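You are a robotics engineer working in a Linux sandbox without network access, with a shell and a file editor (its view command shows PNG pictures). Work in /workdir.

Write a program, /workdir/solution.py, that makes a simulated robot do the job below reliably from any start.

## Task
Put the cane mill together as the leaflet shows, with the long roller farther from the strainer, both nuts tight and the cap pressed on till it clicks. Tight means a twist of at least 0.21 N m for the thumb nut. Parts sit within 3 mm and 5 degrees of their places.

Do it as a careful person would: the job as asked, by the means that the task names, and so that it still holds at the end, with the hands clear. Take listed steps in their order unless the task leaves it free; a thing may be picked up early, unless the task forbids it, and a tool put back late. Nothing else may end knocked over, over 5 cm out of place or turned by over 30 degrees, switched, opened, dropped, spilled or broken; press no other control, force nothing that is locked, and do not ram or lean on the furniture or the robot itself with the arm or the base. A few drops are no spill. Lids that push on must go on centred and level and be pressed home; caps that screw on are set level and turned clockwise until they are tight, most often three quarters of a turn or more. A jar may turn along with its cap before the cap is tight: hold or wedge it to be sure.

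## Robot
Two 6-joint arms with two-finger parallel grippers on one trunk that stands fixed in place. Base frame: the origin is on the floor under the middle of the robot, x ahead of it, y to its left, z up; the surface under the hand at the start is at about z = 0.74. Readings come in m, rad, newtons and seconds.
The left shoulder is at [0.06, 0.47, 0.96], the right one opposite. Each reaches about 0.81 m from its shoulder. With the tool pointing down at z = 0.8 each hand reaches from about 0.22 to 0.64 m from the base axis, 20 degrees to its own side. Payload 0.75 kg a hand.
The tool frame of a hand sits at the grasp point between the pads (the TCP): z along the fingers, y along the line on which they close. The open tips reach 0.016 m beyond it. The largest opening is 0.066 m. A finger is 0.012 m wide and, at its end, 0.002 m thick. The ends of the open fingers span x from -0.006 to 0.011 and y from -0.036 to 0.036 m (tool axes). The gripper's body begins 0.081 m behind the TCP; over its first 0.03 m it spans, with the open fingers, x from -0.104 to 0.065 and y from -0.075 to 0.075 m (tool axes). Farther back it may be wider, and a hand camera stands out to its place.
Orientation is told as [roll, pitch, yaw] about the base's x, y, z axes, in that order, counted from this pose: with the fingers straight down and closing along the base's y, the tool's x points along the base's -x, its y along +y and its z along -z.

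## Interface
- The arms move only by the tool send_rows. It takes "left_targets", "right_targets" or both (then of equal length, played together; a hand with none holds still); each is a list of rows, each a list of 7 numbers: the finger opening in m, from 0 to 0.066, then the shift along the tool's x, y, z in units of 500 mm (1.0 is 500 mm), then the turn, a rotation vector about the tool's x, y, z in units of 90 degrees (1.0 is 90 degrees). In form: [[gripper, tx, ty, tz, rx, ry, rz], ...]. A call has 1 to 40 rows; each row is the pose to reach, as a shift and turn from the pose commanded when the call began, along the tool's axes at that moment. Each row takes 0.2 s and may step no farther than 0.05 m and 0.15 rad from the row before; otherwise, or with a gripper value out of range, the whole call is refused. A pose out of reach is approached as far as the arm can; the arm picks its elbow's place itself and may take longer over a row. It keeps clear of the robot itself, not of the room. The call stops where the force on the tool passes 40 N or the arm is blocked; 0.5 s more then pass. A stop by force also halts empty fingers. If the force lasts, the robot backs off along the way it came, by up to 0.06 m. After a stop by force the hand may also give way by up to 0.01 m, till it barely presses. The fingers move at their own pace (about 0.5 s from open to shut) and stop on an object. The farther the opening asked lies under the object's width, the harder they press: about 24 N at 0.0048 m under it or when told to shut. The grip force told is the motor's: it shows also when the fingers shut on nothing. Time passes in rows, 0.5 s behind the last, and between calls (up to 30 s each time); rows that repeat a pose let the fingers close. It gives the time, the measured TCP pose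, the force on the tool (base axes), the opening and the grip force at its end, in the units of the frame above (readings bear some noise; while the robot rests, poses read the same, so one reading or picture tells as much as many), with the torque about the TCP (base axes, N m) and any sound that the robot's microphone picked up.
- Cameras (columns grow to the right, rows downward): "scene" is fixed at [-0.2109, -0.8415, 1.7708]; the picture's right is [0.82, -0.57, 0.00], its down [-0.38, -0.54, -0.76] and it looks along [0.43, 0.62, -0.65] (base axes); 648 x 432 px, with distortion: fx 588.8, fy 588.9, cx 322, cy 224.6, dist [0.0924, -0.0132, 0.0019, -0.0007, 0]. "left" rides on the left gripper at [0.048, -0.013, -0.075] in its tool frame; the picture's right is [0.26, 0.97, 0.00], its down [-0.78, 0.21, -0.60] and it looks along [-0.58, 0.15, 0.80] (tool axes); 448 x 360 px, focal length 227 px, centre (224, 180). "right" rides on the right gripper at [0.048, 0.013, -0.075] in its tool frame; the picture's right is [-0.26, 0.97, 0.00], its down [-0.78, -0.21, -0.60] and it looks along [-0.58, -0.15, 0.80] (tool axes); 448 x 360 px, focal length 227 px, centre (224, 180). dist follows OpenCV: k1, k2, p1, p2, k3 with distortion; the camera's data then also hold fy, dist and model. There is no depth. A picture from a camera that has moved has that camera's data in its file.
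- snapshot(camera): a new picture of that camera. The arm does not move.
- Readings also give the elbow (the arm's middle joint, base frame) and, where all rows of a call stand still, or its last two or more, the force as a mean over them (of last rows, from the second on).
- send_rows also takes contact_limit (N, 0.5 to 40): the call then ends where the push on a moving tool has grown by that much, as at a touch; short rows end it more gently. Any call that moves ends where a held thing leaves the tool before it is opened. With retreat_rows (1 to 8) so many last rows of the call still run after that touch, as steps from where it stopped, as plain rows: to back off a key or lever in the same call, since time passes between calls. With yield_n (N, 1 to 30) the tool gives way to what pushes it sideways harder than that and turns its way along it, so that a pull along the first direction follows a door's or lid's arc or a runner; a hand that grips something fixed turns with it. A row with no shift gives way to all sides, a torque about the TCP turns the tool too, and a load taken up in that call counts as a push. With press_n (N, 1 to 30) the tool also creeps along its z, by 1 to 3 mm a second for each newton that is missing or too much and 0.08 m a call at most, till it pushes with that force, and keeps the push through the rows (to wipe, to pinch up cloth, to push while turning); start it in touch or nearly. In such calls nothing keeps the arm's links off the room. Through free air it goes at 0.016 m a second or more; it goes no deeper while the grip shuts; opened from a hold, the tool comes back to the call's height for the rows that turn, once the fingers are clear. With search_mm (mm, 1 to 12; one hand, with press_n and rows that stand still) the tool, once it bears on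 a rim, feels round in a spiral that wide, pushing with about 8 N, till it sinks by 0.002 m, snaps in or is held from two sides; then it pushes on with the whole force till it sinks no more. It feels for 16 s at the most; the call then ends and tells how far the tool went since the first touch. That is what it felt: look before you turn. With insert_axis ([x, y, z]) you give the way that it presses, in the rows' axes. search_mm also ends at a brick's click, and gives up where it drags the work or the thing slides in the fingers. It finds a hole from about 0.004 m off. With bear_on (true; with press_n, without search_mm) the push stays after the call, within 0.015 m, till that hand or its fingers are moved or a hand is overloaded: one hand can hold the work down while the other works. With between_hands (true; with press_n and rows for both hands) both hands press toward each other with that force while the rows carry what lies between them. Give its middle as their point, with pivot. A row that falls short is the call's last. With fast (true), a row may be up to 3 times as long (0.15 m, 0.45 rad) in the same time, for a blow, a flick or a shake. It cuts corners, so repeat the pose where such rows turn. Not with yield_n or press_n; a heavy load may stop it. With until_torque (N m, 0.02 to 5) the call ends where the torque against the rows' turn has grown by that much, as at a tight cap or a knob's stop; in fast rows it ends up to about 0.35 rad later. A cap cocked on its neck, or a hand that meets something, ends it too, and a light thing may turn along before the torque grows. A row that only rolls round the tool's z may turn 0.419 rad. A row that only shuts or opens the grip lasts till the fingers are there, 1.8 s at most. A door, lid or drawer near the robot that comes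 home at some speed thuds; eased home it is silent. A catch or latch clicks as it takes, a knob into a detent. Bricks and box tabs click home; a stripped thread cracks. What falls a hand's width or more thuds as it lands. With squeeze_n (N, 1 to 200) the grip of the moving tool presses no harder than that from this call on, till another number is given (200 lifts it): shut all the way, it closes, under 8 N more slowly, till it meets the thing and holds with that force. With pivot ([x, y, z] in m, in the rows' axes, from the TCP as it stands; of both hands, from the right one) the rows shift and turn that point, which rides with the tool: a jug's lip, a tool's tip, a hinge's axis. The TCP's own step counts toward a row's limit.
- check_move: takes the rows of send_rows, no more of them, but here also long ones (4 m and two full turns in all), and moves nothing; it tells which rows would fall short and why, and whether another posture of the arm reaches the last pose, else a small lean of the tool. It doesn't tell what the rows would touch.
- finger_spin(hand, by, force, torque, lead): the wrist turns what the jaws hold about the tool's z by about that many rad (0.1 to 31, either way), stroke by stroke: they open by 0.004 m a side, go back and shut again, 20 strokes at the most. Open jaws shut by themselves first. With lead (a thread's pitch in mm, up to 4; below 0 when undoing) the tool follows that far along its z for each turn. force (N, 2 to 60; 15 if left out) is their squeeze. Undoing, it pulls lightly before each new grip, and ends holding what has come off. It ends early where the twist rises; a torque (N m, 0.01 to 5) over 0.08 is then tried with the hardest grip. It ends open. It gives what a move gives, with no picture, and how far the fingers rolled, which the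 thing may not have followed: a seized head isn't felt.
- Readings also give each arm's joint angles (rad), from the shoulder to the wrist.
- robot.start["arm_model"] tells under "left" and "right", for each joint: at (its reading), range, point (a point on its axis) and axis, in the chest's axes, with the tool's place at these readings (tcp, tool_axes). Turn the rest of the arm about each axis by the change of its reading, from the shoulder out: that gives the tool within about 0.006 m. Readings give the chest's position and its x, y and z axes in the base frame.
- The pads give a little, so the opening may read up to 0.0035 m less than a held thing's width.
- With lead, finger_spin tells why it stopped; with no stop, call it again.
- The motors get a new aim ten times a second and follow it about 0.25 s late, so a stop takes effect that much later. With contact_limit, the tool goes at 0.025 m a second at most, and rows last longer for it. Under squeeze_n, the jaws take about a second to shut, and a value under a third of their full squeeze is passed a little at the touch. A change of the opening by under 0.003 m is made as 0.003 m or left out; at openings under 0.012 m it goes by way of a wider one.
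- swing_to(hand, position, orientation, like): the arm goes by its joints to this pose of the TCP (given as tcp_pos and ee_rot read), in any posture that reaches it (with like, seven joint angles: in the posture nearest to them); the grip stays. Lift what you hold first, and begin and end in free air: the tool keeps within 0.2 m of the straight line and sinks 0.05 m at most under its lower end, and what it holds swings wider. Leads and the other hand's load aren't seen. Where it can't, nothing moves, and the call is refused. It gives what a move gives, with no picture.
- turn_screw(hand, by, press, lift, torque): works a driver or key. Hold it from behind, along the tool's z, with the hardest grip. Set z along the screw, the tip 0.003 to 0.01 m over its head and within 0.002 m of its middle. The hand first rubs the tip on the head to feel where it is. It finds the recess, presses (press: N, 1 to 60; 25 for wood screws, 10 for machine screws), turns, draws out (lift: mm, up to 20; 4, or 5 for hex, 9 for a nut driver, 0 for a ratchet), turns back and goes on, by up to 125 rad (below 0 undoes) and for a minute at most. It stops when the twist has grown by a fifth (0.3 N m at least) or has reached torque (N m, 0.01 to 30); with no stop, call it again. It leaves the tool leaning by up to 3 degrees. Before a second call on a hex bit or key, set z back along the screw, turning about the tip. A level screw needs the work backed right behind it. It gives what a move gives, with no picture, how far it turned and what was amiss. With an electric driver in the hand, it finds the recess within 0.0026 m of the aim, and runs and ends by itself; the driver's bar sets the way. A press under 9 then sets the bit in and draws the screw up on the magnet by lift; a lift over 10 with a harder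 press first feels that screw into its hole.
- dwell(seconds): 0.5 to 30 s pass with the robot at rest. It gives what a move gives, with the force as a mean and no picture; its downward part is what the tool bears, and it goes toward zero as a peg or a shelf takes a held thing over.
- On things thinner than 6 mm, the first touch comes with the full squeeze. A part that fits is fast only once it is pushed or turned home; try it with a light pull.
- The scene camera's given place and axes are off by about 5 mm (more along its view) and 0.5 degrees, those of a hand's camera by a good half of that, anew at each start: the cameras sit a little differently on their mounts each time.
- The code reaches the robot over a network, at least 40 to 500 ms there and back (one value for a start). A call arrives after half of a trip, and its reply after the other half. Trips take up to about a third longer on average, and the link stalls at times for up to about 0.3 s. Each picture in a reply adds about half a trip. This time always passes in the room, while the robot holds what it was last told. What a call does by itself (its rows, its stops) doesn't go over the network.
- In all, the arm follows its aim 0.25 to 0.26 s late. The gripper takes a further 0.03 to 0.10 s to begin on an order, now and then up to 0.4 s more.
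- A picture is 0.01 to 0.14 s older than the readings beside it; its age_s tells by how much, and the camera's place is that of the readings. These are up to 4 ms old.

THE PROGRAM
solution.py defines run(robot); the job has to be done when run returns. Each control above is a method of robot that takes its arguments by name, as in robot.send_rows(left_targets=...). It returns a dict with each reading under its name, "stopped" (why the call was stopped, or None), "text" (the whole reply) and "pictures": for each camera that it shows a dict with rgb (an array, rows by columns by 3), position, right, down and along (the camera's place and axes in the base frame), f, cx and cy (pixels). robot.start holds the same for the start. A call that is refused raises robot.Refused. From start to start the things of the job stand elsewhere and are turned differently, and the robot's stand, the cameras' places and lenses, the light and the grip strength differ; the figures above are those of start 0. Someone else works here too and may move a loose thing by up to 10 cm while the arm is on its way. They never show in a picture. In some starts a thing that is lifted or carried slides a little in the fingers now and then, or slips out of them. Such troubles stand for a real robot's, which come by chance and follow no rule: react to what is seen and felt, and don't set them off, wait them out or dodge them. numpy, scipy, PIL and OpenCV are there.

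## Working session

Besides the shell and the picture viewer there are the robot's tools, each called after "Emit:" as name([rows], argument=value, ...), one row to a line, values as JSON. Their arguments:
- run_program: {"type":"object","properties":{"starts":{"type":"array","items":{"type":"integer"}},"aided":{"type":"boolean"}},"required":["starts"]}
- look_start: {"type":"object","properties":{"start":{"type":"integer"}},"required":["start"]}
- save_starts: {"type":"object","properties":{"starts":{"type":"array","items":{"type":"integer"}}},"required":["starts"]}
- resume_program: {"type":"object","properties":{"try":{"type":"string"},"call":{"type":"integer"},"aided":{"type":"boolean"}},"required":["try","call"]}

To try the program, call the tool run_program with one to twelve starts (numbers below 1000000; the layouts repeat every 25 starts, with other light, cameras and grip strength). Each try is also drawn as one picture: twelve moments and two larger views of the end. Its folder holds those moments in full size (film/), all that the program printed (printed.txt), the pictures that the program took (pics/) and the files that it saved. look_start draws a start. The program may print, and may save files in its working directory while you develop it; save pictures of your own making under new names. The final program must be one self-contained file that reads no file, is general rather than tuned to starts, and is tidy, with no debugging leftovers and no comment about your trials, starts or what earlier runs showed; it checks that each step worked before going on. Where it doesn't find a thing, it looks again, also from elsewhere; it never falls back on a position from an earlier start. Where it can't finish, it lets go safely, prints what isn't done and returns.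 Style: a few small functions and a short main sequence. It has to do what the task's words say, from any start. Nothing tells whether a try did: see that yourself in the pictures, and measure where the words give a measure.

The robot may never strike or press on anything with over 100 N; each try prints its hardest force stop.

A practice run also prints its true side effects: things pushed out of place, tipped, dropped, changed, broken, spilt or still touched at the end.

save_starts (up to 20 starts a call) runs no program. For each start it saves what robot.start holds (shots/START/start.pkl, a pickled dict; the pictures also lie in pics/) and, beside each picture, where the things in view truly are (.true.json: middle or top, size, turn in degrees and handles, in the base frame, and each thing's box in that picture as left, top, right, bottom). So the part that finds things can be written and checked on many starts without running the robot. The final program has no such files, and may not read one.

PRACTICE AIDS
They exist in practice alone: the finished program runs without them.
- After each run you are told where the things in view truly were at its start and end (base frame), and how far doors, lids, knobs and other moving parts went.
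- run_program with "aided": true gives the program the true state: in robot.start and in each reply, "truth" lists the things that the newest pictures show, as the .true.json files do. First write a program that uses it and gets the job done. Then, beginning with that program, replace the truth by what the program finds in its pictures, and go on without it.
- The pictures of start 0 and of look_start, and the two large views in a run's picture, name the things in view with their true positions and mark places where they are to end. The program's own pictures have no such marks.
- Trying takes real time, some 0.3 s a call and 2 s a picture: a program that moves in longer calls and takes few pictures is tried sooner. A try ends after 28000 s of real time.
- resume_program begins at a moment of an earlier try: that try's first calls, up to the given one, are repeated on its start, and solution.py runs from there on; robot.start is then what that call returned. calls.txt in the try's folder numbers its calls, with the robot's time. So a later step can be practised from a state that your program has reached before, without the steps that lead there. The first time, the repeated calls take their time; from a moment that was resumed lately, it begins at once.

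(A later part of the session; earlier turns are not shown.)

```bash
cd /workdir && cat src/d_fit.py src/e_kin.py src/e_room.py
```

```text
# ---------------------------------------------------------------- fitting shapes to pictures

class View:
    """A picture, the pose of its camera and what is known to block its sight."""

    def __init__(self, picture, camera, mask=None):
        self.rgb, self.camera = picture["rgb"], camera
        self.focal = np.array([picture["f"], picture.get("fy", picture["f"])])
        self.centre = np.array([picture["cx"], picture["cy"]]) - 0.5
        if "dist" in picture:
            K = np.array([[self.focal[0], 0, self.centre[0]], [0, self.focal[1], self.centre[1]], [0, 0, 1]])
            self.rgb = cv2.undistort(self.rgb, K, np.asarray(picture["dist"], float))
        self.mask = np.zeros(self.rgb.shape[:2], bool) if mask is None else mask
        smooth = cv2.GaussianBlur(self.rgb.astype(np.float32), (0, 0), 0.7)
        colour = smooth @ np.array([[0.33, 0.8, 0.4], [0.34, -0.8, 0.4], [0.33, 0, -0.8]], np.float32)
        gain = 1 / (25 + 0.5 * cv2.GaussianBlur(colour[..., 0], (0, 0), 6))[..., None]
        self.slopes = [cv2.Sobel(colour, -1, dx, 1 - dx, scale=1 / 8) * gain for dx in (1, 0)]

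    @property
    def eye(self):
        return self.camera[:3, 3]

    def project(self, points):
        local = (points - self.eye) @ self.camera[:3, :3]
        depth = np.maximum(local[..., 2:], 1e-3)
        return local[..., :2] / depth * self.focal + self.centre

    def cast(self, pixels, height):
        """Where the rays through these pixels meet a level plane."""
        flat = (np.asarray(pixels, float) - self.centre) / self.focal
        rays = np.concatenate([flat, np.ones_like(flat[..., :1])], -1) @ self.camera[:3, :3].T
        return self.eye + rays * ((height - self.eye[2]) / np.minimum(rays[..., 2:], -1e-3))

    def shows(self, pixels, border=2):
        size = np.array(self.mask.shape[::-1])
        index = np.clip(np.rint(pixels), 0, size - 1).astype(int)
        return np.all((pixels >= border) & (pixels < size - 1 - border), -1) & ~self.mask[index[..., 1], index[..., 0]]

    def contrast(self, pixels, normals):
        """The strength of an edge across the normals, at rows of pixels."""
        pixels = pixels.astype(np.float32)
        dx, dy = (cv2.remap(s, pixels[..., 0], pixels[..., 1], cv2.INTER_LINEAR) for s in self.slopes)
        across = np.linalg.norm(dx * normals[:, None, :1] + dy * normals[:, None, 1:], axis=-1)
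        along = np.linalg.norm(dy * normals[:, None, :1] - dx * normals[:, None, 1:], axis=-1)
        return np.maximum(across - 0.6 * along, 0)


def outline(shape, view, others=None, spacing=3.0):
    """Points on the edges that the camera can see, their normals in the picture and their edges' numbers."""
    a, b, first, second = shape.edges.transpose(1, 0, 2)
    sight = view.eye - (a + b) / 2
    front = [np.sum(n * sight, 1) > 0 for n in (first, second)]
    sharp = np.sum(first * second, 1) < 0.75
    ahead = np.maximum((a - view.eye) @ view.camera[:3, 2], (b - view.eye) @ view.camera[:3, 2]) > 0.03
    drawn = np.flatnonzero(ahead & ((front[0] != front[1]) | (sharp & front[0])))
    lengths = np.minimum(np.linalg.norm(view.project(b[drawn]) - view.project(a[drawn]), axis=1), 600)
    ends = np.cumsum(lengths)
    marks = np.arange(spacing / 2, ends[-1] if len(ends) else 0, spacing)
    which = np.searchsorted(ends, marks)
    edge = drawn[which]
    points = b[edge] + (a[edge] - b[edge]) * ((ends[which] - marks) / lengths[which])[:, None]
    keep = view.shows(view.project(points)) & ((points - view.eye) @ view.camera[:3, 2] > 0.03)
    points, edge = points[keep], edge[keep]
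    keep = ~hidden(shape.solids if others is None else np.r_[shape.solids, others.solids], view.eye, points)
    points, edge = points[keep], edge[keep]
    step = unit(view.project(points + 1e-4 * unit(b[edge] - a[edge])) - view.project(points))
    return points, step[:, ::-1] * [1, -1], edge


def edge_peaks(view, pixels, normals, reach):
    """The places and strengths of the edges along each normal."""
    steps = np.arange(-reach - 1, reach + 1.1, 0.5)
    rows = pixels[:, None] + normals[:, None] * steps[:, None]
    strength = view.contrast(rows, normals)
    left, mid, right = strength[:, :-2], strength[:, 1:-1], strength[:, 2:]
    peak = (mid > left) & (mid >= right) & (mid > 0.012) & view.shows(rows[:, 1:-1], 1)
    places = steps[1:-1] + 0.25 * (left - right) / np.minimum(left - 2 * mid + right, -1e-9)
    return np.where(peak, places, 0), np.where(peak, mid / (mid + 0.04), 0)


def best_shift(view, pixels, normals, reach):
    """The shift in the picture that lays an outline best on its edges."""
    pick = slice(None, None, max(1, len(pixels) // 160))
    steps = np.arange(-reach, reach + 0.1, 1.5)
    shifts = np.stack(np.meshgrid(steps, steps), -1).reshape(-1, 2)
    strength = view.contrast(pixels[pick, None] + shifts, normals[pick])
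    score = np.mean(strength / (strength + 0.05), 0)
    return shifts[np.argmax(score * (1 - 0.1 * np.sum(shifts ** 2, 1) / reach ** 2))]


def pixel_jacobian(view, points, origin):
    """How the points' pixels move with a shift and a turn about the origin."""
    local = (points - view.eye) @ view.camera[:3, :3]
    axes = view.camera[:3, :3].T
    shift = (axes[:2] - (local[:, :2] / local[:, 2:])[..., None] * axes[2]) * (view.focal / local[:, 2:])[..., None]
    return np.concatenate([shift, np.cross((points - origin)[:, None], shift)], -1)


def fit(shape, guess, views, doubt, others=None, search=0, reaches=(5, 3, 2)):
    """The pose near the guess at which a shape's edges lie on those in the views.

    doubt holds the guess's standard errors (shift, turn), or their covariance. Also gives the
    share of the outline that was found and the number of outline points in sight.
    """
    doubt = np.asarray(doubt, float)
    prior = np.linalg.inv(doubt if doubt.ndim == 2 else np.diag(doubt ** 2))
    T, found, count = guess, 0.0, 0
    for reach in reaches:
        rows = []
        for view in views:
            points, normals, _ = outline(shape.at(T), view, others)
            if len(points) >= 8:
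                pixels = view.project(points)
                shift = best_shift(view, pixels, normals, search) if search else np.zeros(2)
                places, weights = edge_peaks(view, pixels + shift, normals, reach)
                J = np.einsum("ni,nij->nj", normals, pixel_jacobian(view, points, T[:3, 3]))
                rows.append((J, places + (normals @ shift)[:, None], weights, normals @ shift))
        if not rows:
            return T, 0.0, 0
        J, places, weights, expected = (np.concatenate(column) for column in zip(*rows))
        index, offset = np.arange(len(J)), difference(guess, T)
        for width in np.geomspace(0.7 * reach, max(0.2 * reach, 0.7), 6):
            likely = weights * np.exp(-0.5 * ((places - expected[:, None]) / width) ** 2)
            best = likely.argmax(1)
            weighted = J.T * likely[index, best] * 0.5
            step = np.linalg.solve(weighted @ J + prior, weighted @ places[index, best] + prior @ offset)
            expected = J @ step
        T, search = moved(T, step[:3], step[3:]), 0
        found, count = np.mean(np.max(weights * (np.abs(places - expected[:, None]) < 1.0), 1)), len(J)
    return T, found, count


# ---------------------------------------------------------------- an arm's geometry

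JOINTS = [0, 1, 3, 4, 5, 6]
JOINT_AXES = np.array([UP, [0, 1, 0], [0, 1, 0], UP, [0, 1, 0], UP])


def camera_pose(picture):
    axes = np.array([picture["right"], picture["down"], picture["along"]]).T
    return pose(picture["position"], Rotation.from_matrix(axes).as_matrix())


def tool_pose(reply, side):
    return pose(reply[side + "_tcp_pos"], Rotation.from_euler("xyz", reply[side + "_ee_rot"]).as_matrix() @ FINGERS_DOWN)


class Linkage:
    """An arm's links, with the errors of its joint readings and of its camera's mount.

    Angles are counted from the arm standing straight up, the same way round for both arms.
    """

    def __init__(self, start, side):
        model = start["arm_model"][side]
        self.side = side
        axes, points = unit(np.array(model["axis"])[JOINTS]), np.array(model["point"])[JOINTS]
        T, upright, directions = np.eye(4), [], []
        for axis, point, angle in zip(axes, points, np.array(model["at"])[JOINTS]):
            upright.append(apply(T, point))
            directions.append(T[:3, :3] @ axis)
            T = T @ pose(point, rot(-angle * axis)) @ pose(-point)
        self.signs = np.sign(np.sum(directions * JOINT_AXES, 1))
        self.limits = np.sort(np.array(model["range"])[JOINTS] * self.signs[:, None], 1)
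        self.shoulder = upright[1] + start["chest position"]
        self.upper = (upright[2] - upright[1]) * [1, 0, 1]
        self.fore = upright[4][2] - upright[2][2]
        self.hand = apply(T, model["tcp"])[2] - upright[4][2]
        self.given_mount = inverse(tool_pose(start, side)) @ camera_pose(start["pictures"][side])
        self.mount = self.given_mount
        self.errors = np.zeros(10)

    def angles(self, reply):
        return self.sharpened(np.array(reply[self.side + "_joint angles"])[JOINTS] * self.signs, tool_pose(reply, self.side))

    def sharpened(self, q, told):
        """The joint readings as a told tool pose implies them; it bears less noise than they do."""
        implied = self.backward(told)
        return implied if np.abs(implied - q).max() < 0.05 else q

    def frames(self, q):
        T, out = np.eye(4), []
        for link, axis, angle in zip((self.shoulder, 0 * UP, self.upper, self.fore * UP, 0 * UP, 0 * UP), JOINT_AXES, q):
            T = T @ pose(link, rot(axis * angle))
            out.append(T)
        return out + [T @ pose(self.hand * UP)]

    def forward(self, q):
        return self.frames(q)[-1]

    def backward(self, T):
        """The angles, elbow up and wrist bent down, for one tool pose or many; NaN out of reach."""
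        x, y, z = np.moveaxis(T[..., :3, 3] - self.hand * T[..., :3, 2] - self.shoulder, -1, 0)
        span, upper = np.sqrt(x * x + y * y + z * z), np.linalg.norm(self.upper)
        cosine = (span ** 2 - upper ** 2 - self.fore ** 2) / (2 * upper * self.fore)
        bend, offset = np.arccos(np.where(abs(cosine) < 1, cosine, np.nan)), np.arctan2(self.upper[0], self.upper[2])
        waist = np.arctan2(y, x)
        lift = np.arccos(z / span) - np.arctan2(self.fore * np.sin(bend), upper + self.fore * np.cos(bend))
        R = np.swapaxes(about(2, waist) @ about(1, lift + bend), -1, -2) @ T[..., :3, :3]
        return np.stack([waist, lift - offset, bend + offset, np.arctan2(R[..., 1, 2], R[..., 0, 2]),
                         np.arccos(np.clip(R[..., 2, 2], -1, 1)), np.arctan2(R[..., 2, 1], -R[..., 2, 0])], -1)

    def ease(self, q):
        """How far a posture is from the joints' ends and from a straight elbow or wrist: 1 is far, 0 is there."""
        ends = np.minimum(q - self.limits[:, 0], self.limits[:, 1] - q).min(-1)
        return np.nan_to_num(np.minimum.reduce([(ends - 0.1) / 0.2, (q[..., 2] - 0.36) / 0.5, (q[..., 4] - 0.12) / 0.35]), nan=-1)

    def jacobian(self, q, point=(0, 0, 0)):
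        """The shift of a point that rides with the tool, and the tool's turn, for a turn of each joint."""
        frames = np.array(self.frames(q))
        axes = np.einsum("nij,nj->ni", frames[:6, :3, :3], JOINT_AXES)
        return np.c_[np.cross(axes, apply(frames[-1], point) - frames[:6, :3, 3]), axes].T

    def loads(self, q):
        """The lever (m) of the hand's weight about each joint."""
        return -self.jacobian(q, (0, 0, -0.1))[2]

    def misreading(self, q, errors=None):
        errors = self.errors if errors is None else errors
        return errors[:6] + np.r_[0, errors[6:], 0] * self.loads(q)

    def true_pose(self, q, errors=None):
        return self.forward(q + self.misreading(q, errors))

    def readings_for(self, T):
        """What the joints read when the tool is truly at T."""
        q = self.backward(T)
        if np.isnan(q).any():
            raise Setback("a pose is out of reach")
        return q - self.misreading(q - self.errors[:6])

    def outward(self, T):
        return unit((T[:3, 3] - self.shoulder) * [1, 1, 0])

    def levelled(self, q, up):
        """These readings with the wrist turned so that a direction of the tool points up, where the wrist allows."""
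        wrist = self.true_pose(q) @ pose(-self.hand * UP)
        level = self.backward(moved(wrist, turn=shortest_turn(wrist[:3, :3] @ up, UP)) @ pose(self.hand * UP)) - self.misreading(q)
        return level if level[4] > 0.1 and np.abs(level - q).max() < 1.3 and np.abs(level).max() < 3.05 else q




# ---------------------------------------------------------------- the gripper and the room around it (mm)

FINGER = np.array([[16, -1.2, 8.8, 0, 1.4], [0, -7.5, 12.2, 1, 8.5], [-20, -15, 16.5, 3, 18],
                   [-32, -20, 20, 4.5, 23], [-44, -25, 29, 6, 28], [-70, -22, 22, 6, 28]])


def box_points(low, high, spacing, radius):
    axes = [np.linspace(a, b, int(np.ceil((b - a) / spacing)) + 1) for a, b in zip(low, high)]
    points = np.stack(np.meshgrid(*axes), -1).reshape(-1, 3)
    points = points[np.any((points == low) | (points == high), 1)]
    return np.c_[points, np.full(len(points), radius)]


def finger_balls(z, spacing, radius):
    _, x0, x1, y0, y1 = (np.interp(-z, -FINGER[:, 0], column) for column in FINGER.T)
    balls = box_points([x0, y0, z], [x1, y1, z], spacing, radius)
    return balls[(balls[:, 0] == x0) | (balls[:, 0] == x1) | (balls[:, 1] == y0) | (balls[:, 1] == y1)]


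FINGER_BALLS = np.concatenate([finger_balls(z, 6, 0) for z in (11, 5, -1, -8)]
                              + [finger_balls(z, 10, 1.5) for z in (-16, -24, -32, -40, -48, -58)]) * MM
BODY_BALLS = np.concatenate([
    box_points([-15, -70, -94], [17, 70, -76], 14, 9), box_points([-98, -13, -120], [-30, 13, -95], 14, 13),
    box_points([30, -3, -80], [40, 3, -78], 10, 6), box_points([49, -14, -82], [57, 14, -77], 9, 11),
    [[0, 0, z, 38] for z in range(-110, -211, -20)]]) * MM


def gripper_balls(opening):
    """Balls (x, y, z, radius) that cover the gripper but for the very tips."""
    finger = FINGER_BALLS + [0, opening / 2, 0, 0]
    return np.r_[finger, finger * [1, -1, 1, 1], BODY_BALLS]


def finger_mask(view, opening):
    mask = np.zeros(view.mask.shape, np.uint8)
    corners = FINGER[:, [[1, 3, 0], [1, 4, 0], [2, 3, 0], [2, 4, 0]]] * MM + [0, opening / 2, 0]
    for side in (1, -1):
        pixels = np.rint(view.project(corners * [1, side, 1])).astype(np.int32)
        for low, high in zip(pixels, pixels[1:]):
            cv2.fillConvexPoly(mask, cv2.convexHull(np.r_[low, high]), 1)
    return cv2.dilate(mask, np.ones((5, 5), np.uint8)) > 0


def edge_points(shape, count=1):
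    a, b = shape.edges[:, :1], shape.edges[:, 1:2]
    return (a + (b - a) * (np.arange(count) / count)[:, None]).reshape(-1, 3)


class Terrain:
    """The heights of what stands on the table. A way that is free at its foot is free all the way up."""
    CELL, CORNER, SIZE = 0.0015, np.array([0.0, -0.8]), np.array([660, 1066])
    RINGS = np.array([0, 1, 2, 3, 4, 6, 8, 11, 15, 20, 26, 33, 42])

    def __init__(self, shapes):
        heights = np.full(self.SIZE, TABLE_Z, np.float32)
        for shape in shapes:
            self.stamp(heights, shape)
        layers = []
        for ring in range(self.RINGS[-1] + 1):
            if ring in self.RINGS:
                layers.append(heights)
            heights = cv2.dilate(heights, cv2.getStructuringElement(cv2.MORPH_RECT if ring % 2 else cv2.MORPH_CROSS, (3, 3)))
        self.layers = np.stack(layers, -1)

    def cells(self, points):
        return np.clip(np.rint((points[..., :2] - self.CORNER) / self.CELL), 0, self.SIZE - 1).astype(int)

    def stamp(self, heights, shape):
        points = edge_points(shape, 6)
        cells = self.cells(points)
        np.maximum.at(heights, tuple(cells.T), points[:, 2])
        (i0, j0), (i1, j1) = cells.min(0), cells.max(0) + 1
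        grid = np.stack(np.mgrid[i0:i1, j0:j1], -1) * self.CELL + self.CORNER
        for planes in shape.solids:
            slope = np.where(abs(planes[:, 2]) < 1e-6, 1e-6, planes[:, 2])
            levels = (self.CELL / 2 - grid @ planes[:, :2].T - planes[:, 3]) / slope
            top, bottom = levels[..., slope > 0].min(-1), levels[..., slope < 0].max(-1)
            heights[i0:i1, j0:j1] = np.maximum(heights[i0:i1, j0:j1], np.where(top > bottom, top - self.CELL / 2, 0))

    def clearance(self, tools, balls):
        """The least gap (m) between the terrain and the balls, for each tool pose."""
        points = np.einsum("nij,bj->nbi", tools[:, :3, :3], balls[:, :3], optimize=True) + tools[:, None, :3, 3]
        cells = self.cells(points)
        above = points[..., 2:].astype(np.float32) - self.layers[cells[..., 0], cells[..., 1]]
        beside = (np.r_[0, self.RINGS[:-1] + 0.5] * self.CELL).astype(np.float32)
        gaps = np.sqrt((np.maximum(above, 0) ** 2 + beside ** 2).min(-1)) + np.minimum(above[..., 0], 0)
        return (gaps - balls[:, 3]).min(-1)
```

```bash
cd /workdir && cat src/f_arm.py src/g_plan.py src/h_calib.py
```

```text
# ---------------------------------------------------------------- moving an arm

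OPEN = 0.066
PAD = np.array([3.5, 0, 11]) * MM
ROW_SHIFT, ROW_TURN, MOST_ROWS, SETTLING_ROWS = 0.049, 0.147, 40, 3
STIFFNESS, STRAIN_SHARES = np.array([43, 265, 227, 40, 37, 10]), np.array([1, 1, 0.85, 1, 0.6, 0])
RUNG, RUNGS = 0.02, (1, 3, 5, 8, 12)
SHOULDER_TORQUE, REVERSAL_COSTS = 9.8, np.array([3, 20, 14, 0, 0, 0])


class Arm(Linkage):
    """Moves the tool to true poses, allowing for the slack that friction leaves in each joint."""

    def __init__(self, robot, side):
        super().__init__(robot.start, side)
        self.robot, self.opening, self.burden = robot, OPEN, 0.0
        self.read(robot.start)
        self.heading, self.wanted, self.aim = np.zeros(6), self.q, self.q

    def read(self, reply):
        self.reply, self.q = reply, self.angles(reply)
        self.width = reply[self.side + "_gripper_width"]

    @property
    def tool(self):
        return self.true_pose(self.q)

    def slack(self, q, heading):
        """How far the joints stay from their aim while they turn this way."""
        lever = self.loads(q)
        middle = np.array([0, 0.044 * lever[1], 0.018 * lever[2], 0, 0.001, 0])
        play = np.array([0.0018, 0.002 + 0.033 * lever[1], 0.0063, 0.0013, 0.0028, 0.0024])
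        sag = -self.jacobian(q)[2] * self.burden / STIFFNESS
        return middle + sag - heading * (play + np.abs(sag) * [0, 0.49, 0.2, 0.1, 0.1, 0])

    def heading_for(self, q):
        return np.where(np.abs(q - self.wanted) > 0.0003, np.sign(q - self.wanted), self.heading)

    def steps(self, start, end, pace):
        """Joint angles from start to end, no more than a part of a row's length apart."""
        gap = difference(self.forward(end), self.forward(start))
        count = max(np.linalg.norm(gap[:3]) / ROW_SHIFT, np.linalg.norm(gap[3:]) / ROW_TURN, *np.abs(end - start) / 0.2) / pace
        count = int(count) + 1
        while True:
            angles = np.linspace(start, end, count + 1)
            poses = [self.forward(q) for q in angles]
            gaps = np.array([difference(a, b) for a, b in zip(poses, poses[1:])]).reshape(-1, 2, 3)
            if np.all(np.linalg.norm(gaps, axis=2) < [ROW_SHIFT, ROW_TURN]):
                return list(angles[1:])
            count += 1

    def send(self, aims, openings, **options):
        origin = inverse(self.forward(self.aim))
        shifts = [origin @ self.forward(aim) for aim in aims]
        rows = [[opening, *T[:3, 3] / 0.5, *rotvec(T) / (np.pi / 2)] for opening, T in zip(openings, shifts)]
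        self.read(self.robot.send_rows(**{self.side + "_targets": np.array(rows, float).tolist()}, **options))
        self.aim, self.opening = aims[-1], openings[-1]
        if self.reply["stopped"]:
            P('STOPPED', self.reply["stopped"])  # dbg
            self.heading, self.wanted, self.aim = np.zeros(6), self.q, self.q
        return self.reply["stopped"]

    def follow(self, path, opening=None, pace=0.8, free=True, **options):
        """Goes through joint readings. In free air, the readings at the end correct the aim."""
        aims, opening = [self.aim], self.opening if opening is None else opening
        for q in path:
            self.heading = self.heading_for(q)
            taut = self.wanted - self.slack(self.wanted, self.heading)
            if np.abs(taut - aims[-1]).max() > 0.012:
                aims += self.steps(aims[-1], taut, 1.0)
            aims += self.steps(aims[-1], q - self.slack(q, self.heading), pace)
            self.wanted = q
        aims += aims[-1:] * SETTLING_ROWS
        for first in range(1, len(aims), MOST_ROWS):
            batch = aims[first:first + MOST_ROWS]
            if self.send(batch, [opening] * len(batch), **options):
                raise Setback(self.reply["stopped"])
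        if free:
            self.relax()

    def glide(self, T, opening=None, step=0.02, **options):
        """Goes straight to a true pose."""
        start = self.true_pose(self.wanted)
        gap = difference(T, start)
        count = 1 + int(max(np.linalg.norm(gap[:3]) / step, np.linalg.norm(gap[3:]) / 0.1))
        return self.follow([self.readings_for(moved(start, gap[:3] * t, gap[3:] * t)) for t in np.arange(1, count + 1) / count],
                           opening, **options)

    def overloaded(self, q):
        """Whether the shoulder is too weak to rise in this posture. It can still hold and sink."""
        reaches = (np.array(self.frames(q))[[2, 4, 6], :3, 3] - self.shoulder) @ about(2, q[0])[:, 0]
        return reaches @ [8.0, 8.0, 3.5 + self.burden] > SHOULDER_TORQUE

    def column(self, q):
        """Readings from q upward, a rung apart: straight up where the arm can, else in the shoulder's arc."""
        path = [q]
        while len(path) <= RUNGS[-1]:
            T = self.true_pose(q)
            higher = self.backward(raised(T, RUNG)) - self.misreading(q)
            if self.ease(higher) < -0.15 or (self.burden and higher[1] > q[1] - 0.008):
                higher = self.levelled(q - [0, RUNG / 0.55, 0, 0, 0, 0], T[2, :3])
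            path.append(q := higher)
        return path

    def crossing(self, start, end, level):
        """Readings from start to end. An overloaded shoulder rises first; a load is kept level."""
        corner = np.r_[start[0], end[1], start[2:]] if self.burden and end[1] < start[1] else start
        legs = [np.linspace(a, b, int(np.ceil(np.abs(b - a).max() / 0.06)) + 1)[1:] for a, b in ((start, corner), (corner, end))]
        path, ups = np.concatenate(legs + [[end]]), [self.true_pose(q)[2, :3] for q in (start, end)]
        return [self.levelled(q, up) if level else q for q, up in zip(path, unit(np.linspace(*ups, len(path))))]

    def nearest(self, T, point, moving, leeway):
        """The readings that bring a point of the tool closest to its place in pose T by these joints, and the misfit."""
        q, scale = self.wanted, 1 / np.array([0.00025] * 3 + [leeway[0], *leeway])
        for _ in range(4):
            gap = difference(T @ pose(point), self.true_pose(q) @ pose(point)) * scale
            J = self.jacobian(q + self.misreading(q), point) * scale[:, None] * moving
            q = q + np.linalg.solve(J.T @ J + 4 * np.eye(6), J.T @ gap)
        return q, gap @ gap

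    def nudge(self, T, point=PAD, leeway=(0.008, 0.02), opening=None, free=True):
        """A short, exact move of a point of the tool. The tool leans and turns a little rather than let a big joint turn back."""
        choices = []
        for big in itertools.product((1, 0), repeat=3):
            q, misfit = self.nearest(T, point, np.r_[big, 1, 1, 1], leeway)
            heading = self.heading_for(q)
            rising = (heading[1] < 0) * (1e5 if self.overloaded(q) else 40)
            choices.append((misfit + sum(big) + rising + (heading != self.heading) @ REVERSAL_COSTS, q))
        q = min(choices, key=lambda choice: choice[0])[1]
        count = 1 + int(np.linalg.norm(T[:3, 3] - self.true_pose(self.wanted)[:3, 3]) / 0.003)
        return self.follow(np.linspace(self.wanted, q, count + 1)[1:], opening, free=free)

    def swayed(self, aim, point, shifts):
        """The aim changed so that the wrist shifts a point of the tool by each of these level shifts."""
        J = self.jacobian(self.q + self.misreading(self.q), point)[:2, 3:5]
        aims = np.tile(aim, (len(shifts), 1))
        aims[:, 3:5] += np.asarray(shifts)[:, :2] @ J @ np.linalg.inv(J.T @ J + 0.001 * np.eye(2))
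        return list(aims)

    def wiggle(self, size, point):
        """Rubs a point of the tool about, quickly along the arm and slowly across it, where the arm is softer."""
        phase, outward = np.linspace(0, 2 * np.pi, 33)[1:, None], about(2, self.q[0])
        shifts = (size + 0.001) * np.sin(8 * phase) * outward[:, 0] + 2 * size * np.sin(phase) * outward[:, 1]
        aims = self.swayed(self.aim, point, shifts) + [self.aim] * SETTLING_ROWS
        return self.send(aims, [self.opening] * len(aims))

    def lean(self, force, point, sways=()):
        """Bears straight down with a point of the tool by straining each joint as that force would, and eases off.

        Meanwhile the wrist sways that point by these level shifts. Gives the tool's pose under the load.
        """
        strain = self.jacobian(self.q + self.misreading(self.q), point)[2] * -force / STIFFNESS * STRAIN_SHARES
        self.heading = np.where(np.abs(strain) > 0.004, np.sign(strain), self.heading)
        rest = self.q - self.slack(self.q, self.heading)
        aims = self.steps(self.aim, rest, 1) + list(np.linspace(rest, rest + strain, 3 + int(force / 4))[1:])
        for aim in self.swayed(aims[-1], point, sways) if len(sways) else []:
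            aims += list(np.linspace(aims[-1], aim, 4)[1:]) + [aim]
        aims += aims[-1:] * SETTLING_ROWS
        self.send(aims, [self.opening] * len(aims))
        pressed = self.tool
        P('  lean', force, self.reply.get(self.side + '_mean force'), extra(self.reply))  # dbg
        aims = list(np.linspace(self.aim, self.q - self.slack(self.q, self.heading), 4)[1:])
        self.send(aims, [self.opening] * len(aims))
        self.wanted = self.q
        return pressed

    def relax(self):
        """Takes the pose that the tool has come to as the one wanted."""
        self.wanted, self.aim = self.q, self.q - self.slack(self.q, self.heading)

    def grip(self, opening, rows=3):
        self.send([self.aim] * rows, [opening] * rows)

    def look(self):
        picture = self.robot.snapshot(camera=self.side)["pictures"][self.side]
        self.q = self.sharpened(self.q, camera_pose(picture) @ inverse(self.given_mount))
        view = View(picture, self.mount)
        view.mask = finger_mask(view, self.width)
        view.picture, view.q, view.camera = picture, self.q, self.tool @ self.mount
        return view


# ---------------------------------------------------------------- choosing grasps

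HEADINGS = 24
LOW_TILTS, ALL_TILTS = (-30, -15, 0, 10, 20, 28, 35, 41), (-30, -15, 0, 10, 20, 28, 35, 41, 50, 60, 70, 80, 90)


class Grip:
    """A way to hold a part: where the fingertips end on it and its width there (mm), from which sides and how steeply."""

    def __init__(self, tips, width, sides=range(HEADINGS), tilts=LOW_TILTS, cost=0.0):
        self.width, self.opening = width * MM, min(OPEN, (width + 12) * MM)
        tilt, heading = np.meshgrid(np.radians(tilts), np.array(sides) * 2 * np.pi / HEADINGS)
        self.tilts, self.tools = tilt.ravel(), np.tile(np.eye(4), (tilt.size, 1, 1))
        self.tools[:, :3, :3] = aimed(heading.ravel(), self.tilts)
        self.tools[:, :3, 3] = np.array(tips) * MM - self.tools[:, :3, :3] @ PAD
        self.tools = raised(self.tools, 0.005 * (np.cos(self.tilts) + np.abs(np.sin(self.tilts))))
        self.costs = cost + 0.2 * np.abs(self.tilts - 0.2)


ENDS, FLANKS = (6, 18), (0, 12)
ROLLER_GRIPS = [Grip((0, 0, 55), 47.5, tilts=ALL_TILTS), Grip((0, 0, 84), 15.6, tilts=ALL_TILTS, cost=0.3)]
GRIPS = {
    "bush": [Grip((0, 0, 8.5), 31.5)],
    "strainer": [Grip((0, 0, 27), 12, tilts=ALL_TILTS)],
    "long roller": ROLLER_GRIPS,
    "short roller": ROLLER_GRIPS,
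    "guide": [Grip((15, 0, 66), 52, FLANKS, ALL_TILTS), Grip((15, 0, 72.5), 4, ENDS, ALL_TILTS, cost=0.2)],
    "bridge": [Grip((0, 0, 1.5), 48, ENDS)],
    "nut": [Grip((0, 0, 5), 30)],
    "gear": [Grip((0, 0, 12), 26)],
    "crank": [Grip((0, 0, 3), 26.4, FLANKS)],
    "cap": [Grip((0, 0, 4), 24)],
}
SYMMETRY = {"guide": 1, "bridge": 2, "gear": 4, "crank": 4}


def turns_of(kind, T):
    """The poses in which a part fits as well as in T."""
    count = SYMMETRY.get(kind, HEADINGS)
    return [T @ pose(yaw=2 * np.pi * k / count) for k in range(count)]


def merits(arm, terrain, tools, opening, rise, most=1):
    """How well the arm reaches each tool pose from above and keeps clear there: 1 is well, under 0 not at all."""
    merit = np.minimum(np.minimum(arm.ease(arm.backward(tools)), arm.ease(arm.backward(raised(tools, rise))) + 0.15), most)
    near = np.flatnonzero(merit > -0.2)
    if len(near):
        merit[near] = np.minimum(merit[near], (terrain.clearance(tools[near], gripper_balls(opening)) - 0.001) / 0.008)
    return merit


@functools.cache
def fitting(kind, grip):
    """Which of a grip's tool poses keep clear of the part itself."""
    T = pose([0.5, 0, TABLE_Z + 0.2])
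    return Terrain([SHAPES[kind].at(T)]).clearance(T @ grip.tools, gripper_balls(grip.opening)) > 0.002


class Plan:
    def __init__(self, score, arm, grip, tool, goal):
        self.score, self.arm, self.grip, self.tool, self.goal = score, arm, grip, tool, goal


def grasp_merits(arm, terrain, kind, grip, poses, rise):
    """The merit of each of a grip's tool poses (columns) with the part in each of these poses (rows)."""
    tools = (np.array(poses)[:, None] @ grip.tools).reshape(-1, 4, 4)
    _, first, back = np.unique(np.round(tools[:, :3].reshape(-1, 12) + 1.23e-6, 4), axis=0, return_index=True, return_inverse=True)
    merit = merits(arm, terrain, tools[first], grip.opening, rise)[back].reshape(len(poses), -1)
    return np.where(fitting(kind, grip), merit, -1)


def plan_carry(arms, terrain, kind, start, goals, rise, drop=0.0):
    """The best arm and grasp for taking a part from its start straight to one of the goals."""
    best = Plan(-1, None, None, None, None)
    for arm in arms:
        for grip in GRIPS[kind]:
            here = grasp_merits(arm, terrain, kind, grip, [start], 0.03)[0]
            if here.max() > 0:
                there = grasp_merits(arm, terrain, kind, grip, raised(np.array(goals), drop), rise - drop)
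                worst = np.minimum(here, there)
                scores = np.where(worst > 0, worst + 0.1 * (here + there) + 0.3 * np.exp(-grip.costs / 0.3) * np.minimum(1, 2 * worst), -1)
                g, k = np.unravel_index(scores.argmax(), scores.shape)
                if scores[g, k] > best.score:
                    best = Plan(scores[g, k], arm, grip, grip.tools[k], goals[g])
                    best.info = here[k], there[g, k], np.degrees(grip.tilts[k])
    return best


# ---------------------------------------------------------------- learning the arms' errors

ERROR_SPREAD = np.r_[np.full(6, 0.04), np.full(4, 0.02)]
SIGHTING_SPREAD = np.array([0.0007] * 3 + [0.004] * 3)
MILL_MIDDLE = pose([0, 0, 0.06])


def finger_edges(opening):
    lines = np.array([[[8.6, 0.2, 16], [-1.2, 0.15, 16]], [[8.6, 1.2, 16], [14.9, 14.9, -15]],
                      [[-1.2, 0.15, 16], [-15.5, 4, -25]]]) * MM + [0, opening / 2, 0]
    lines = np.r_[lines, lines * [1, -1, 1]]
    return Shape(np.concatenate([lines, np.tile([UP, -UP], (len(lines), 1, 1))], 1))


def find_mount(arm, pictures):
    """Places the hand's camera by where it sees the open fingers; the pictures' mean blurs all else."""
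    view = View({**pictures[0], "rgb": np.mean([picture["rgb"] for picture in pictures], 0)}, arm.given_mount)
    edges, doubt = finger_edges(OPEN), [0.005] * 3 + [0.004] * 3
    fits = [fit(edges, pose(unit(view.eye) * depth), [view], doubt, search=20, reaches=(6, 4, 2)) for depth in np.arange(-15, 16, 3) * MM]
    T, found, _ = fit(edges, max(fits, key=lambda result: result[1])[0], [view], doubt, reaches=(2,))
    arm.mount = inverse(T) @ arm.given_mount
    return found


def calibrate(arms, sightings, mill):
    """Sets the arms' errors so that their sightings (arm, readings, mill in the camera's frame) agree on the mill's pose."""
    prior = 1 / np.r_[ERROR_SPREAD, ERROR_SPREAD, 0.05, 0.05, 0.05] ** 2
    for tolerance in np.geomspace(60, 3, 7):
        H, g = np.diag(prior), -prior * np.r_[arms[0].errors, arms[1].errors, 0, 0, 0]
        for arm, q, seen in sightings:
            frames = arm.frames(q + arm.misreading(q))
            T = frames[-1] @ arm.mount @ seen @ MILL_MIDDLE
            axes = np.array([F[:3, :3] @ axis for F, axis in zip(frames, JOINT_AXES)])
            joints = np.c_[np.cross(axes, T[:3, 3] - np.array(frames)[:6, :3, 3]), axes].T
            J, first = np.zeros((6, 23)), 10 * arms.index(arm)
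            J[:, first:first + 10] = np.c_[joints, (joints * arm.loads(q))[:, 1:5]]
            J[[0, 1, 5], [20, 21, 22]] = -1
            J, gap = J / SIGHTING_SPREAD[:, None], difference(mill @ MILL_MIDDLE, T) / SIGHTING_SPREAD
            weight = 1 / (1 + gap @ gap / tolerance ** 2)
            H, g = H + weight * J.T @ J, g + weight * J.T @ gap
        step = np.linalg.solve(H, g)
        arms[0].errors, arms[1].errors = arms[0].errors + step[:10], arms[1].errors + step[10:20]
        mill = moved(mill, [*step[20:22], 0], UP * step[22])
    return mill
```

```bash
cd /workdir && cat src/i_cell.py src/k_hold.py
```

```text
# ---------------------------------------------------------------- the work place

class Part:
    def __init__(self, kind, T):
        self.kind, self.pose, self.seated = kind, T, False

    @property
    def shape(self):
        return SHAPES[self.kind].at(self.pose)


def load_balls(shape):
    points = edge_points(shape, 3)
    points = points[np.unique(np.rint(points / 0.007), axis=0, return_index=True)[1]]
    return np.c_[points, np.zeros(len(points))]


class Cell:
    """The two arms and what is known of the things on the table."""

    def __init__(self, robot):
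        self.robot, self.arms = robot, [Arm(robot, side) for side in ("left", "right")]
        self.mill, self.parts, self.fixtures, self.busy = None, [], [], None

    def terrain(self, without=None):
        return Terrain([STAND, BASE.at(self.mill)] + self.fixtures + [part.shape for part in self.parts if part is not without])

    def assembly(self, without=None):
        """The mill as far as it is built, in its own frame."""
        return sum((part.shape.at(inverse(self.mill)) for part in self.parts if part.seated and part is not without), BASE)

    def travel(self, arm, T, terrain, load=None):
        """Rises, crosses over and comes down to a tool pose, by the way that keeps clearest."""
        balls = gripper_balls(OPEN) if load is None else np.r_[gripper_balls(arm.width), load_balls(load)]

        def risks(path):
            return 0.05 + 5 * np.exp(-terrain.clearance(np.array([arm.true_pose(q) for q in path]), balls) / 0.008)

        up, down = arm.column(arm.q), arm.column(arm.readings_for(T))
        up_risks, down_risks, ways = np.cumsum(risks(up)), np.cumsum(risks(down)), []
        for i, j in itertools.product(RUNGS, RUNGS):
            across = arm.crossing(up[i], down[j], load is not None)
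            ways.append((up_risks[i] + risks(across).sum() + down_risks[j], up[1:i + 1], across, down[j - 1::-1]))
        _, rise, across, descent = min(ways, key=lambda way: way[0])
        P(' travel risk %.1f' % _, len(rise), len(descent))  # dbg
        arm.follow(rise + across, pace=0.6 if arm.burden else 0.8)
        arm.follow(descent, OPEN if load is None else None)

    def park(self, arm):
        self.travel(arm, pose([0.3, arm.shoulder[1] * 0.95, 1.08], aimed(0, 0.2)), self.terrain())

    def use(self, arm):
        if self.busy not in (None, arm):
            self.park(self.busy)
        self.busy = arm

    def sight_mill(self, view, guess, cover=None, doubt=1.0, without=None):
        """Where this arm, in this posture, sees the mill."""
        T, found, count = fit(self.assembly(without), guess, [view], np.repeat([0.003, 0.008], 3) * doubt, cover, search=5 * (doubt > 0.5), reaches=(4, 3, 2))
        note('mill', self.busy, view, 'base', T, found, self)  # dbg
        self.found = found  # dbg
        return T

    def sight_part(self, view, part, doubt, search):
        near = [other.shape for other in self.parts if other is not part and np.linalg.norm(other.pose[:3, 3] - part.pose[:3, 3]) < 0.2]
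        T, found, _ = fit(SHAPES[part.kind], part.pose, [view], doubt, sum(near, BASE.at(self.mill)), search=search, reaches=(6, 4, 3, 2))
        note('table', self.busy, view, part.kind, T, found, self)  # dbg
        P(' see', mm(difference(T, part.pose)), 'f %.2f' % found)  # dbg
        if found < 0.4:
            raise Setback(f"the {part.kind} is not where it was")
        part.pose = T

    def sight_turn(self, view, part, seen, cover):
        """Measures how a seated roller or gear is turned. Gives its pose as the arm sees it."""
        place, others = seen @ inverse(self.mill) @ part.pose, self.assembly(part).at(seen) + cover
        period = np.pi / 2 if part.kind in SHAFT_ENDS else np.pi / 6
        T, found, count = max((fit(SHAFT_ENDS.get(part.kind, SHAPES[part.kind]), place @ pose(yaw=yaw), [view],
                                   [0.0007, 0.0007, 0.001, 0.001, 0.001, 0.15], others, search=2, reaches=(3, 2, 2))
                               for yaw in np.arange(-3, 3) * period / 6), key=lambda result: result[1])
        P('  turn', part.kind, mm(difference(T, place)), 'f %.2f' % found, count, 'yaw %.0f' % np.degrees(yaw_of(T))); truth(part)  # dbg
        note('shaft', self.busy, view, part.kind, T, found, self)  # dbg
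        if found < 0.45 or count < 25:
            return place
        part.pose = part.pose @ pose(yaw=yaw_of(inverse(place) @ T))
        return T

    def seated(self, kind):
        return [part for part in self.parts if part.seated and part.kind == kind]


# ---------------------------------------------------------------- a part in the fingers

ROLLER_WEIGHT = 6.0
LEEWAY = {"bridge": (0.004, 0.003), "guide": (0.008, 0.008), "gear": (0.008, 0.015), "crank": (0.008, 0.015)}
PROBES = np.r_[[[0, 0]] * 2, 1.3 * polygon(5)[[0, 2, 4, 1, 3]], 2.6 * polygon(7, 0.4)[[0, 3, 6, 2, 5, 1, 4]]][:7] * MM


def take(cell, part, plan):
    """Comes down on a part, looking twice on the way, and shuts the fingers on it."""
    arm, planned = plan.arm, part.pose @ plan.tool

    def grasp():
        T = part.pose @ plan.tool
        if part.kind not in SYMMETRY:
            T = part.pose @ pose(yaw=yaw_of(inverse(part.pose) @ planned @ inverse(plan.tool))) @ plan.tool
        return T

    height = max(0.045, edge_points(part.shape)[:, 2].max() + 0.03 - planned[2, 3])
    while height > 0.03 and arm.ease(arm.backward(raised(planned, height))) < 0.1:
        height -= 0.01
    cell.use(arm)
    cell.travel(arm, moved(raised(planned, height), -0.004 * arm.outward(planned)), cell.terrain())
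    cell.sight_part(arm.look(), part, [0.01, 0.01, 0.004, 0.008, 0.008, 0.08], 30)
    arm.glide(raised(grasp(), 0.012), plan.grip.opening)
    cell.sight_part(arm.look(), part, [0.003, 0.003, 0.003, 0.008, 0.008, 0.03], 6)
    for _ in range(3):
        arm.nudge(grasp())
        if np.linalg.norm(difference(arm.tool @ pose(PAD), grasp() @ pose(PAD))[:3]) < 0.002:
            break
    P(' grasp err', mm(difference(arm.tool, grasp())))  # dbg
    arm.grip(0, 4)
    if abs(arm.width - plan.grip.width) > 0.004:
        raise Setback(f"the fingers missed the {part.kind}")
    return Hold(cell, arm, part, plan.grip)


class Hold:
    """A part in the fingers. Its goal is given in the world as this arm sees it."""

    def __init__(self, cell, arm, part, grip):
        self.cell, self.arm, self.part, self.grip = cell, arm, part, grip
        self.pose, self.goal = inverse(arm.tool) @ part.pose, part.pose
        arm.burden = ROLLER_WEIGHT * ("roller" in part.kind)

    @property
    def shape(self):
        return SHAPES[self.part.kind].at(self.pose)

    @property
    def error(self):
        return difference(self.arm.tool @ self.pose, self.goal)

    def tool_for(self, height):
        return raised(self.goal, height) @ inverse(self.pose)

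    def look(self):
        """Takes a picture and finds in it how the part now sits in the fingers."""
        view, shape = self.arm.look(), SHAPES[self.part.kind]
        camera, view.camera = view.camera, self.arm.mount
        T, found, _ = fit(shape, self.pose, [view], [0.002, 0.0015, 0.002, 0.02, 0.04, 0.02], search=5, reaches=(4, 3, 2))
        if found < 0.55:
            swings = [pose(PAD, about(1, angle)) @ pose(-PAD) @ self.pose for angle in np.arange(-0.48, 0.5, 0.08)]
            wide = max((fit(shape, guess, [view], [0.004, 0.001, 0.004, 0.02, 0.06, 0.02], search=12, reaches=(6, 4, 3, 2)) for guess in swings),
                       key=lambda result: result[1])
            P('  wide %.2f -> %.2f' % (found, wide[1]))  # dbg
            T, found, _ = wide if wide[1] > found + 0.05 else (T, found, _)
        d = difference(T, self.pose)  # dbg
        if found < .55 or np.abs(d[:3]).max() > .001 or np.abs(d[3:]).max() > .02: P(' hand', mm(d), 'f %.2f' % found, 'w', mm(self.arm.width))  # dbg
        note('hand', self.arm, view, self.part.kind, T, found, self.cell)  # dbg
        self.pose, view.camera = T, camera
        return view

    def lift(self):
        self.arm.glide(raised(self.arm.tool, 0.03))
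        self.look()

    def choose_goal(self, goals, drop, rise):
        tools = raised(np.array(goals), drop) @ inverse(self.pose)
        merit = merits(self.arm, self.cell.terrain(self.part), tools, self.grip.opening, rise - drop, 3)
        P(' goal merit %.2f' % merit.max())  # dbg
        if merit.max() < -0.2:
            raise Setback(f"the {self.part.kind} cannot be set in as it is held")
        self.goal = goals[merit.argmax()]

    def hover(self, height):
        """Carries the part to over its goal, at least this high, and as high as it takes to keep well clear."""
        terrain, balls = self.cell.terrain(self.part), np.r_[gripper_balls(self.arm.width), load_balls(self.shape)]
        heights = height + np.arange(0, 0.1, 0.004)
        tools = np.array([self.tool_for(h) for h in heights])
        scores = np.minimum(terrain.clearance(tools, balls), 0.02) - 0.05 * heights - np.maximum(-self.arm.ease(self.arm.backward(tools)), 0)
        T = tools[scores.argmax()]
        self.cell.travel(self.arm, moved(T, -0.004 * self.arm.outward(T)), terrain, self.shape)

    def step(self, height, probe=(0, 0), free=True):
        T = moved(self.tool_for(height), [*probe, 0])
        self.arm.nudge(T, self.pose[:3, 3], LEEWAY.get(self.part.kind, (0.008, 0.05)), free=free)

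    def centre(self, height, probe=(0, 0), tries=7):
        """Comes down to a height in ever shorter steps, till the part is right over its goal."""
        log = []  # dbg
        for count in range(tries):
            error = self.error
            off = np.linalg.norm(error[:2] - probe) + abs(error[5]) * 0.09 * (self.part.kind == "bridge")
            if off < 0.0005 + 0.00005 * count and height - 0.0015 < error[2] < height + 0.002:
                break
            self.step(max(height, 0.6 * height + 0.4 * error[2] - 0.0005), probe)
            log.append(mm(self.error[:3]).tolist())  # dbg
        P(' centre', log, mm(self.error[3:]))  # dbg

    def sink(self, height, probe=(0, 0)):
        """Lowers the part to a height, with a wiggle if it catches. Tells whether it got there."""
        self.step(height - 0.0025, probe, free=False)
        log = [mm(self.error[:3]).tolist()]  # dbg
        for size in (0.0012, 0.0022):
            if self.error[2] > height:
                self.arm.wiggle(size, self.pose[:3, 3])
                log.append(mm(self.error[:3]).tolist())  # dbg
        P(' sink', mm(height), log, mm(self.error[3:]))  # dbg
        return self.error[2] <= height

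    def release(self):
        self.arm.grip(self.grip.opening - 0.002)
        self.arm.burden = 0.0
        self.arm.relax()
```

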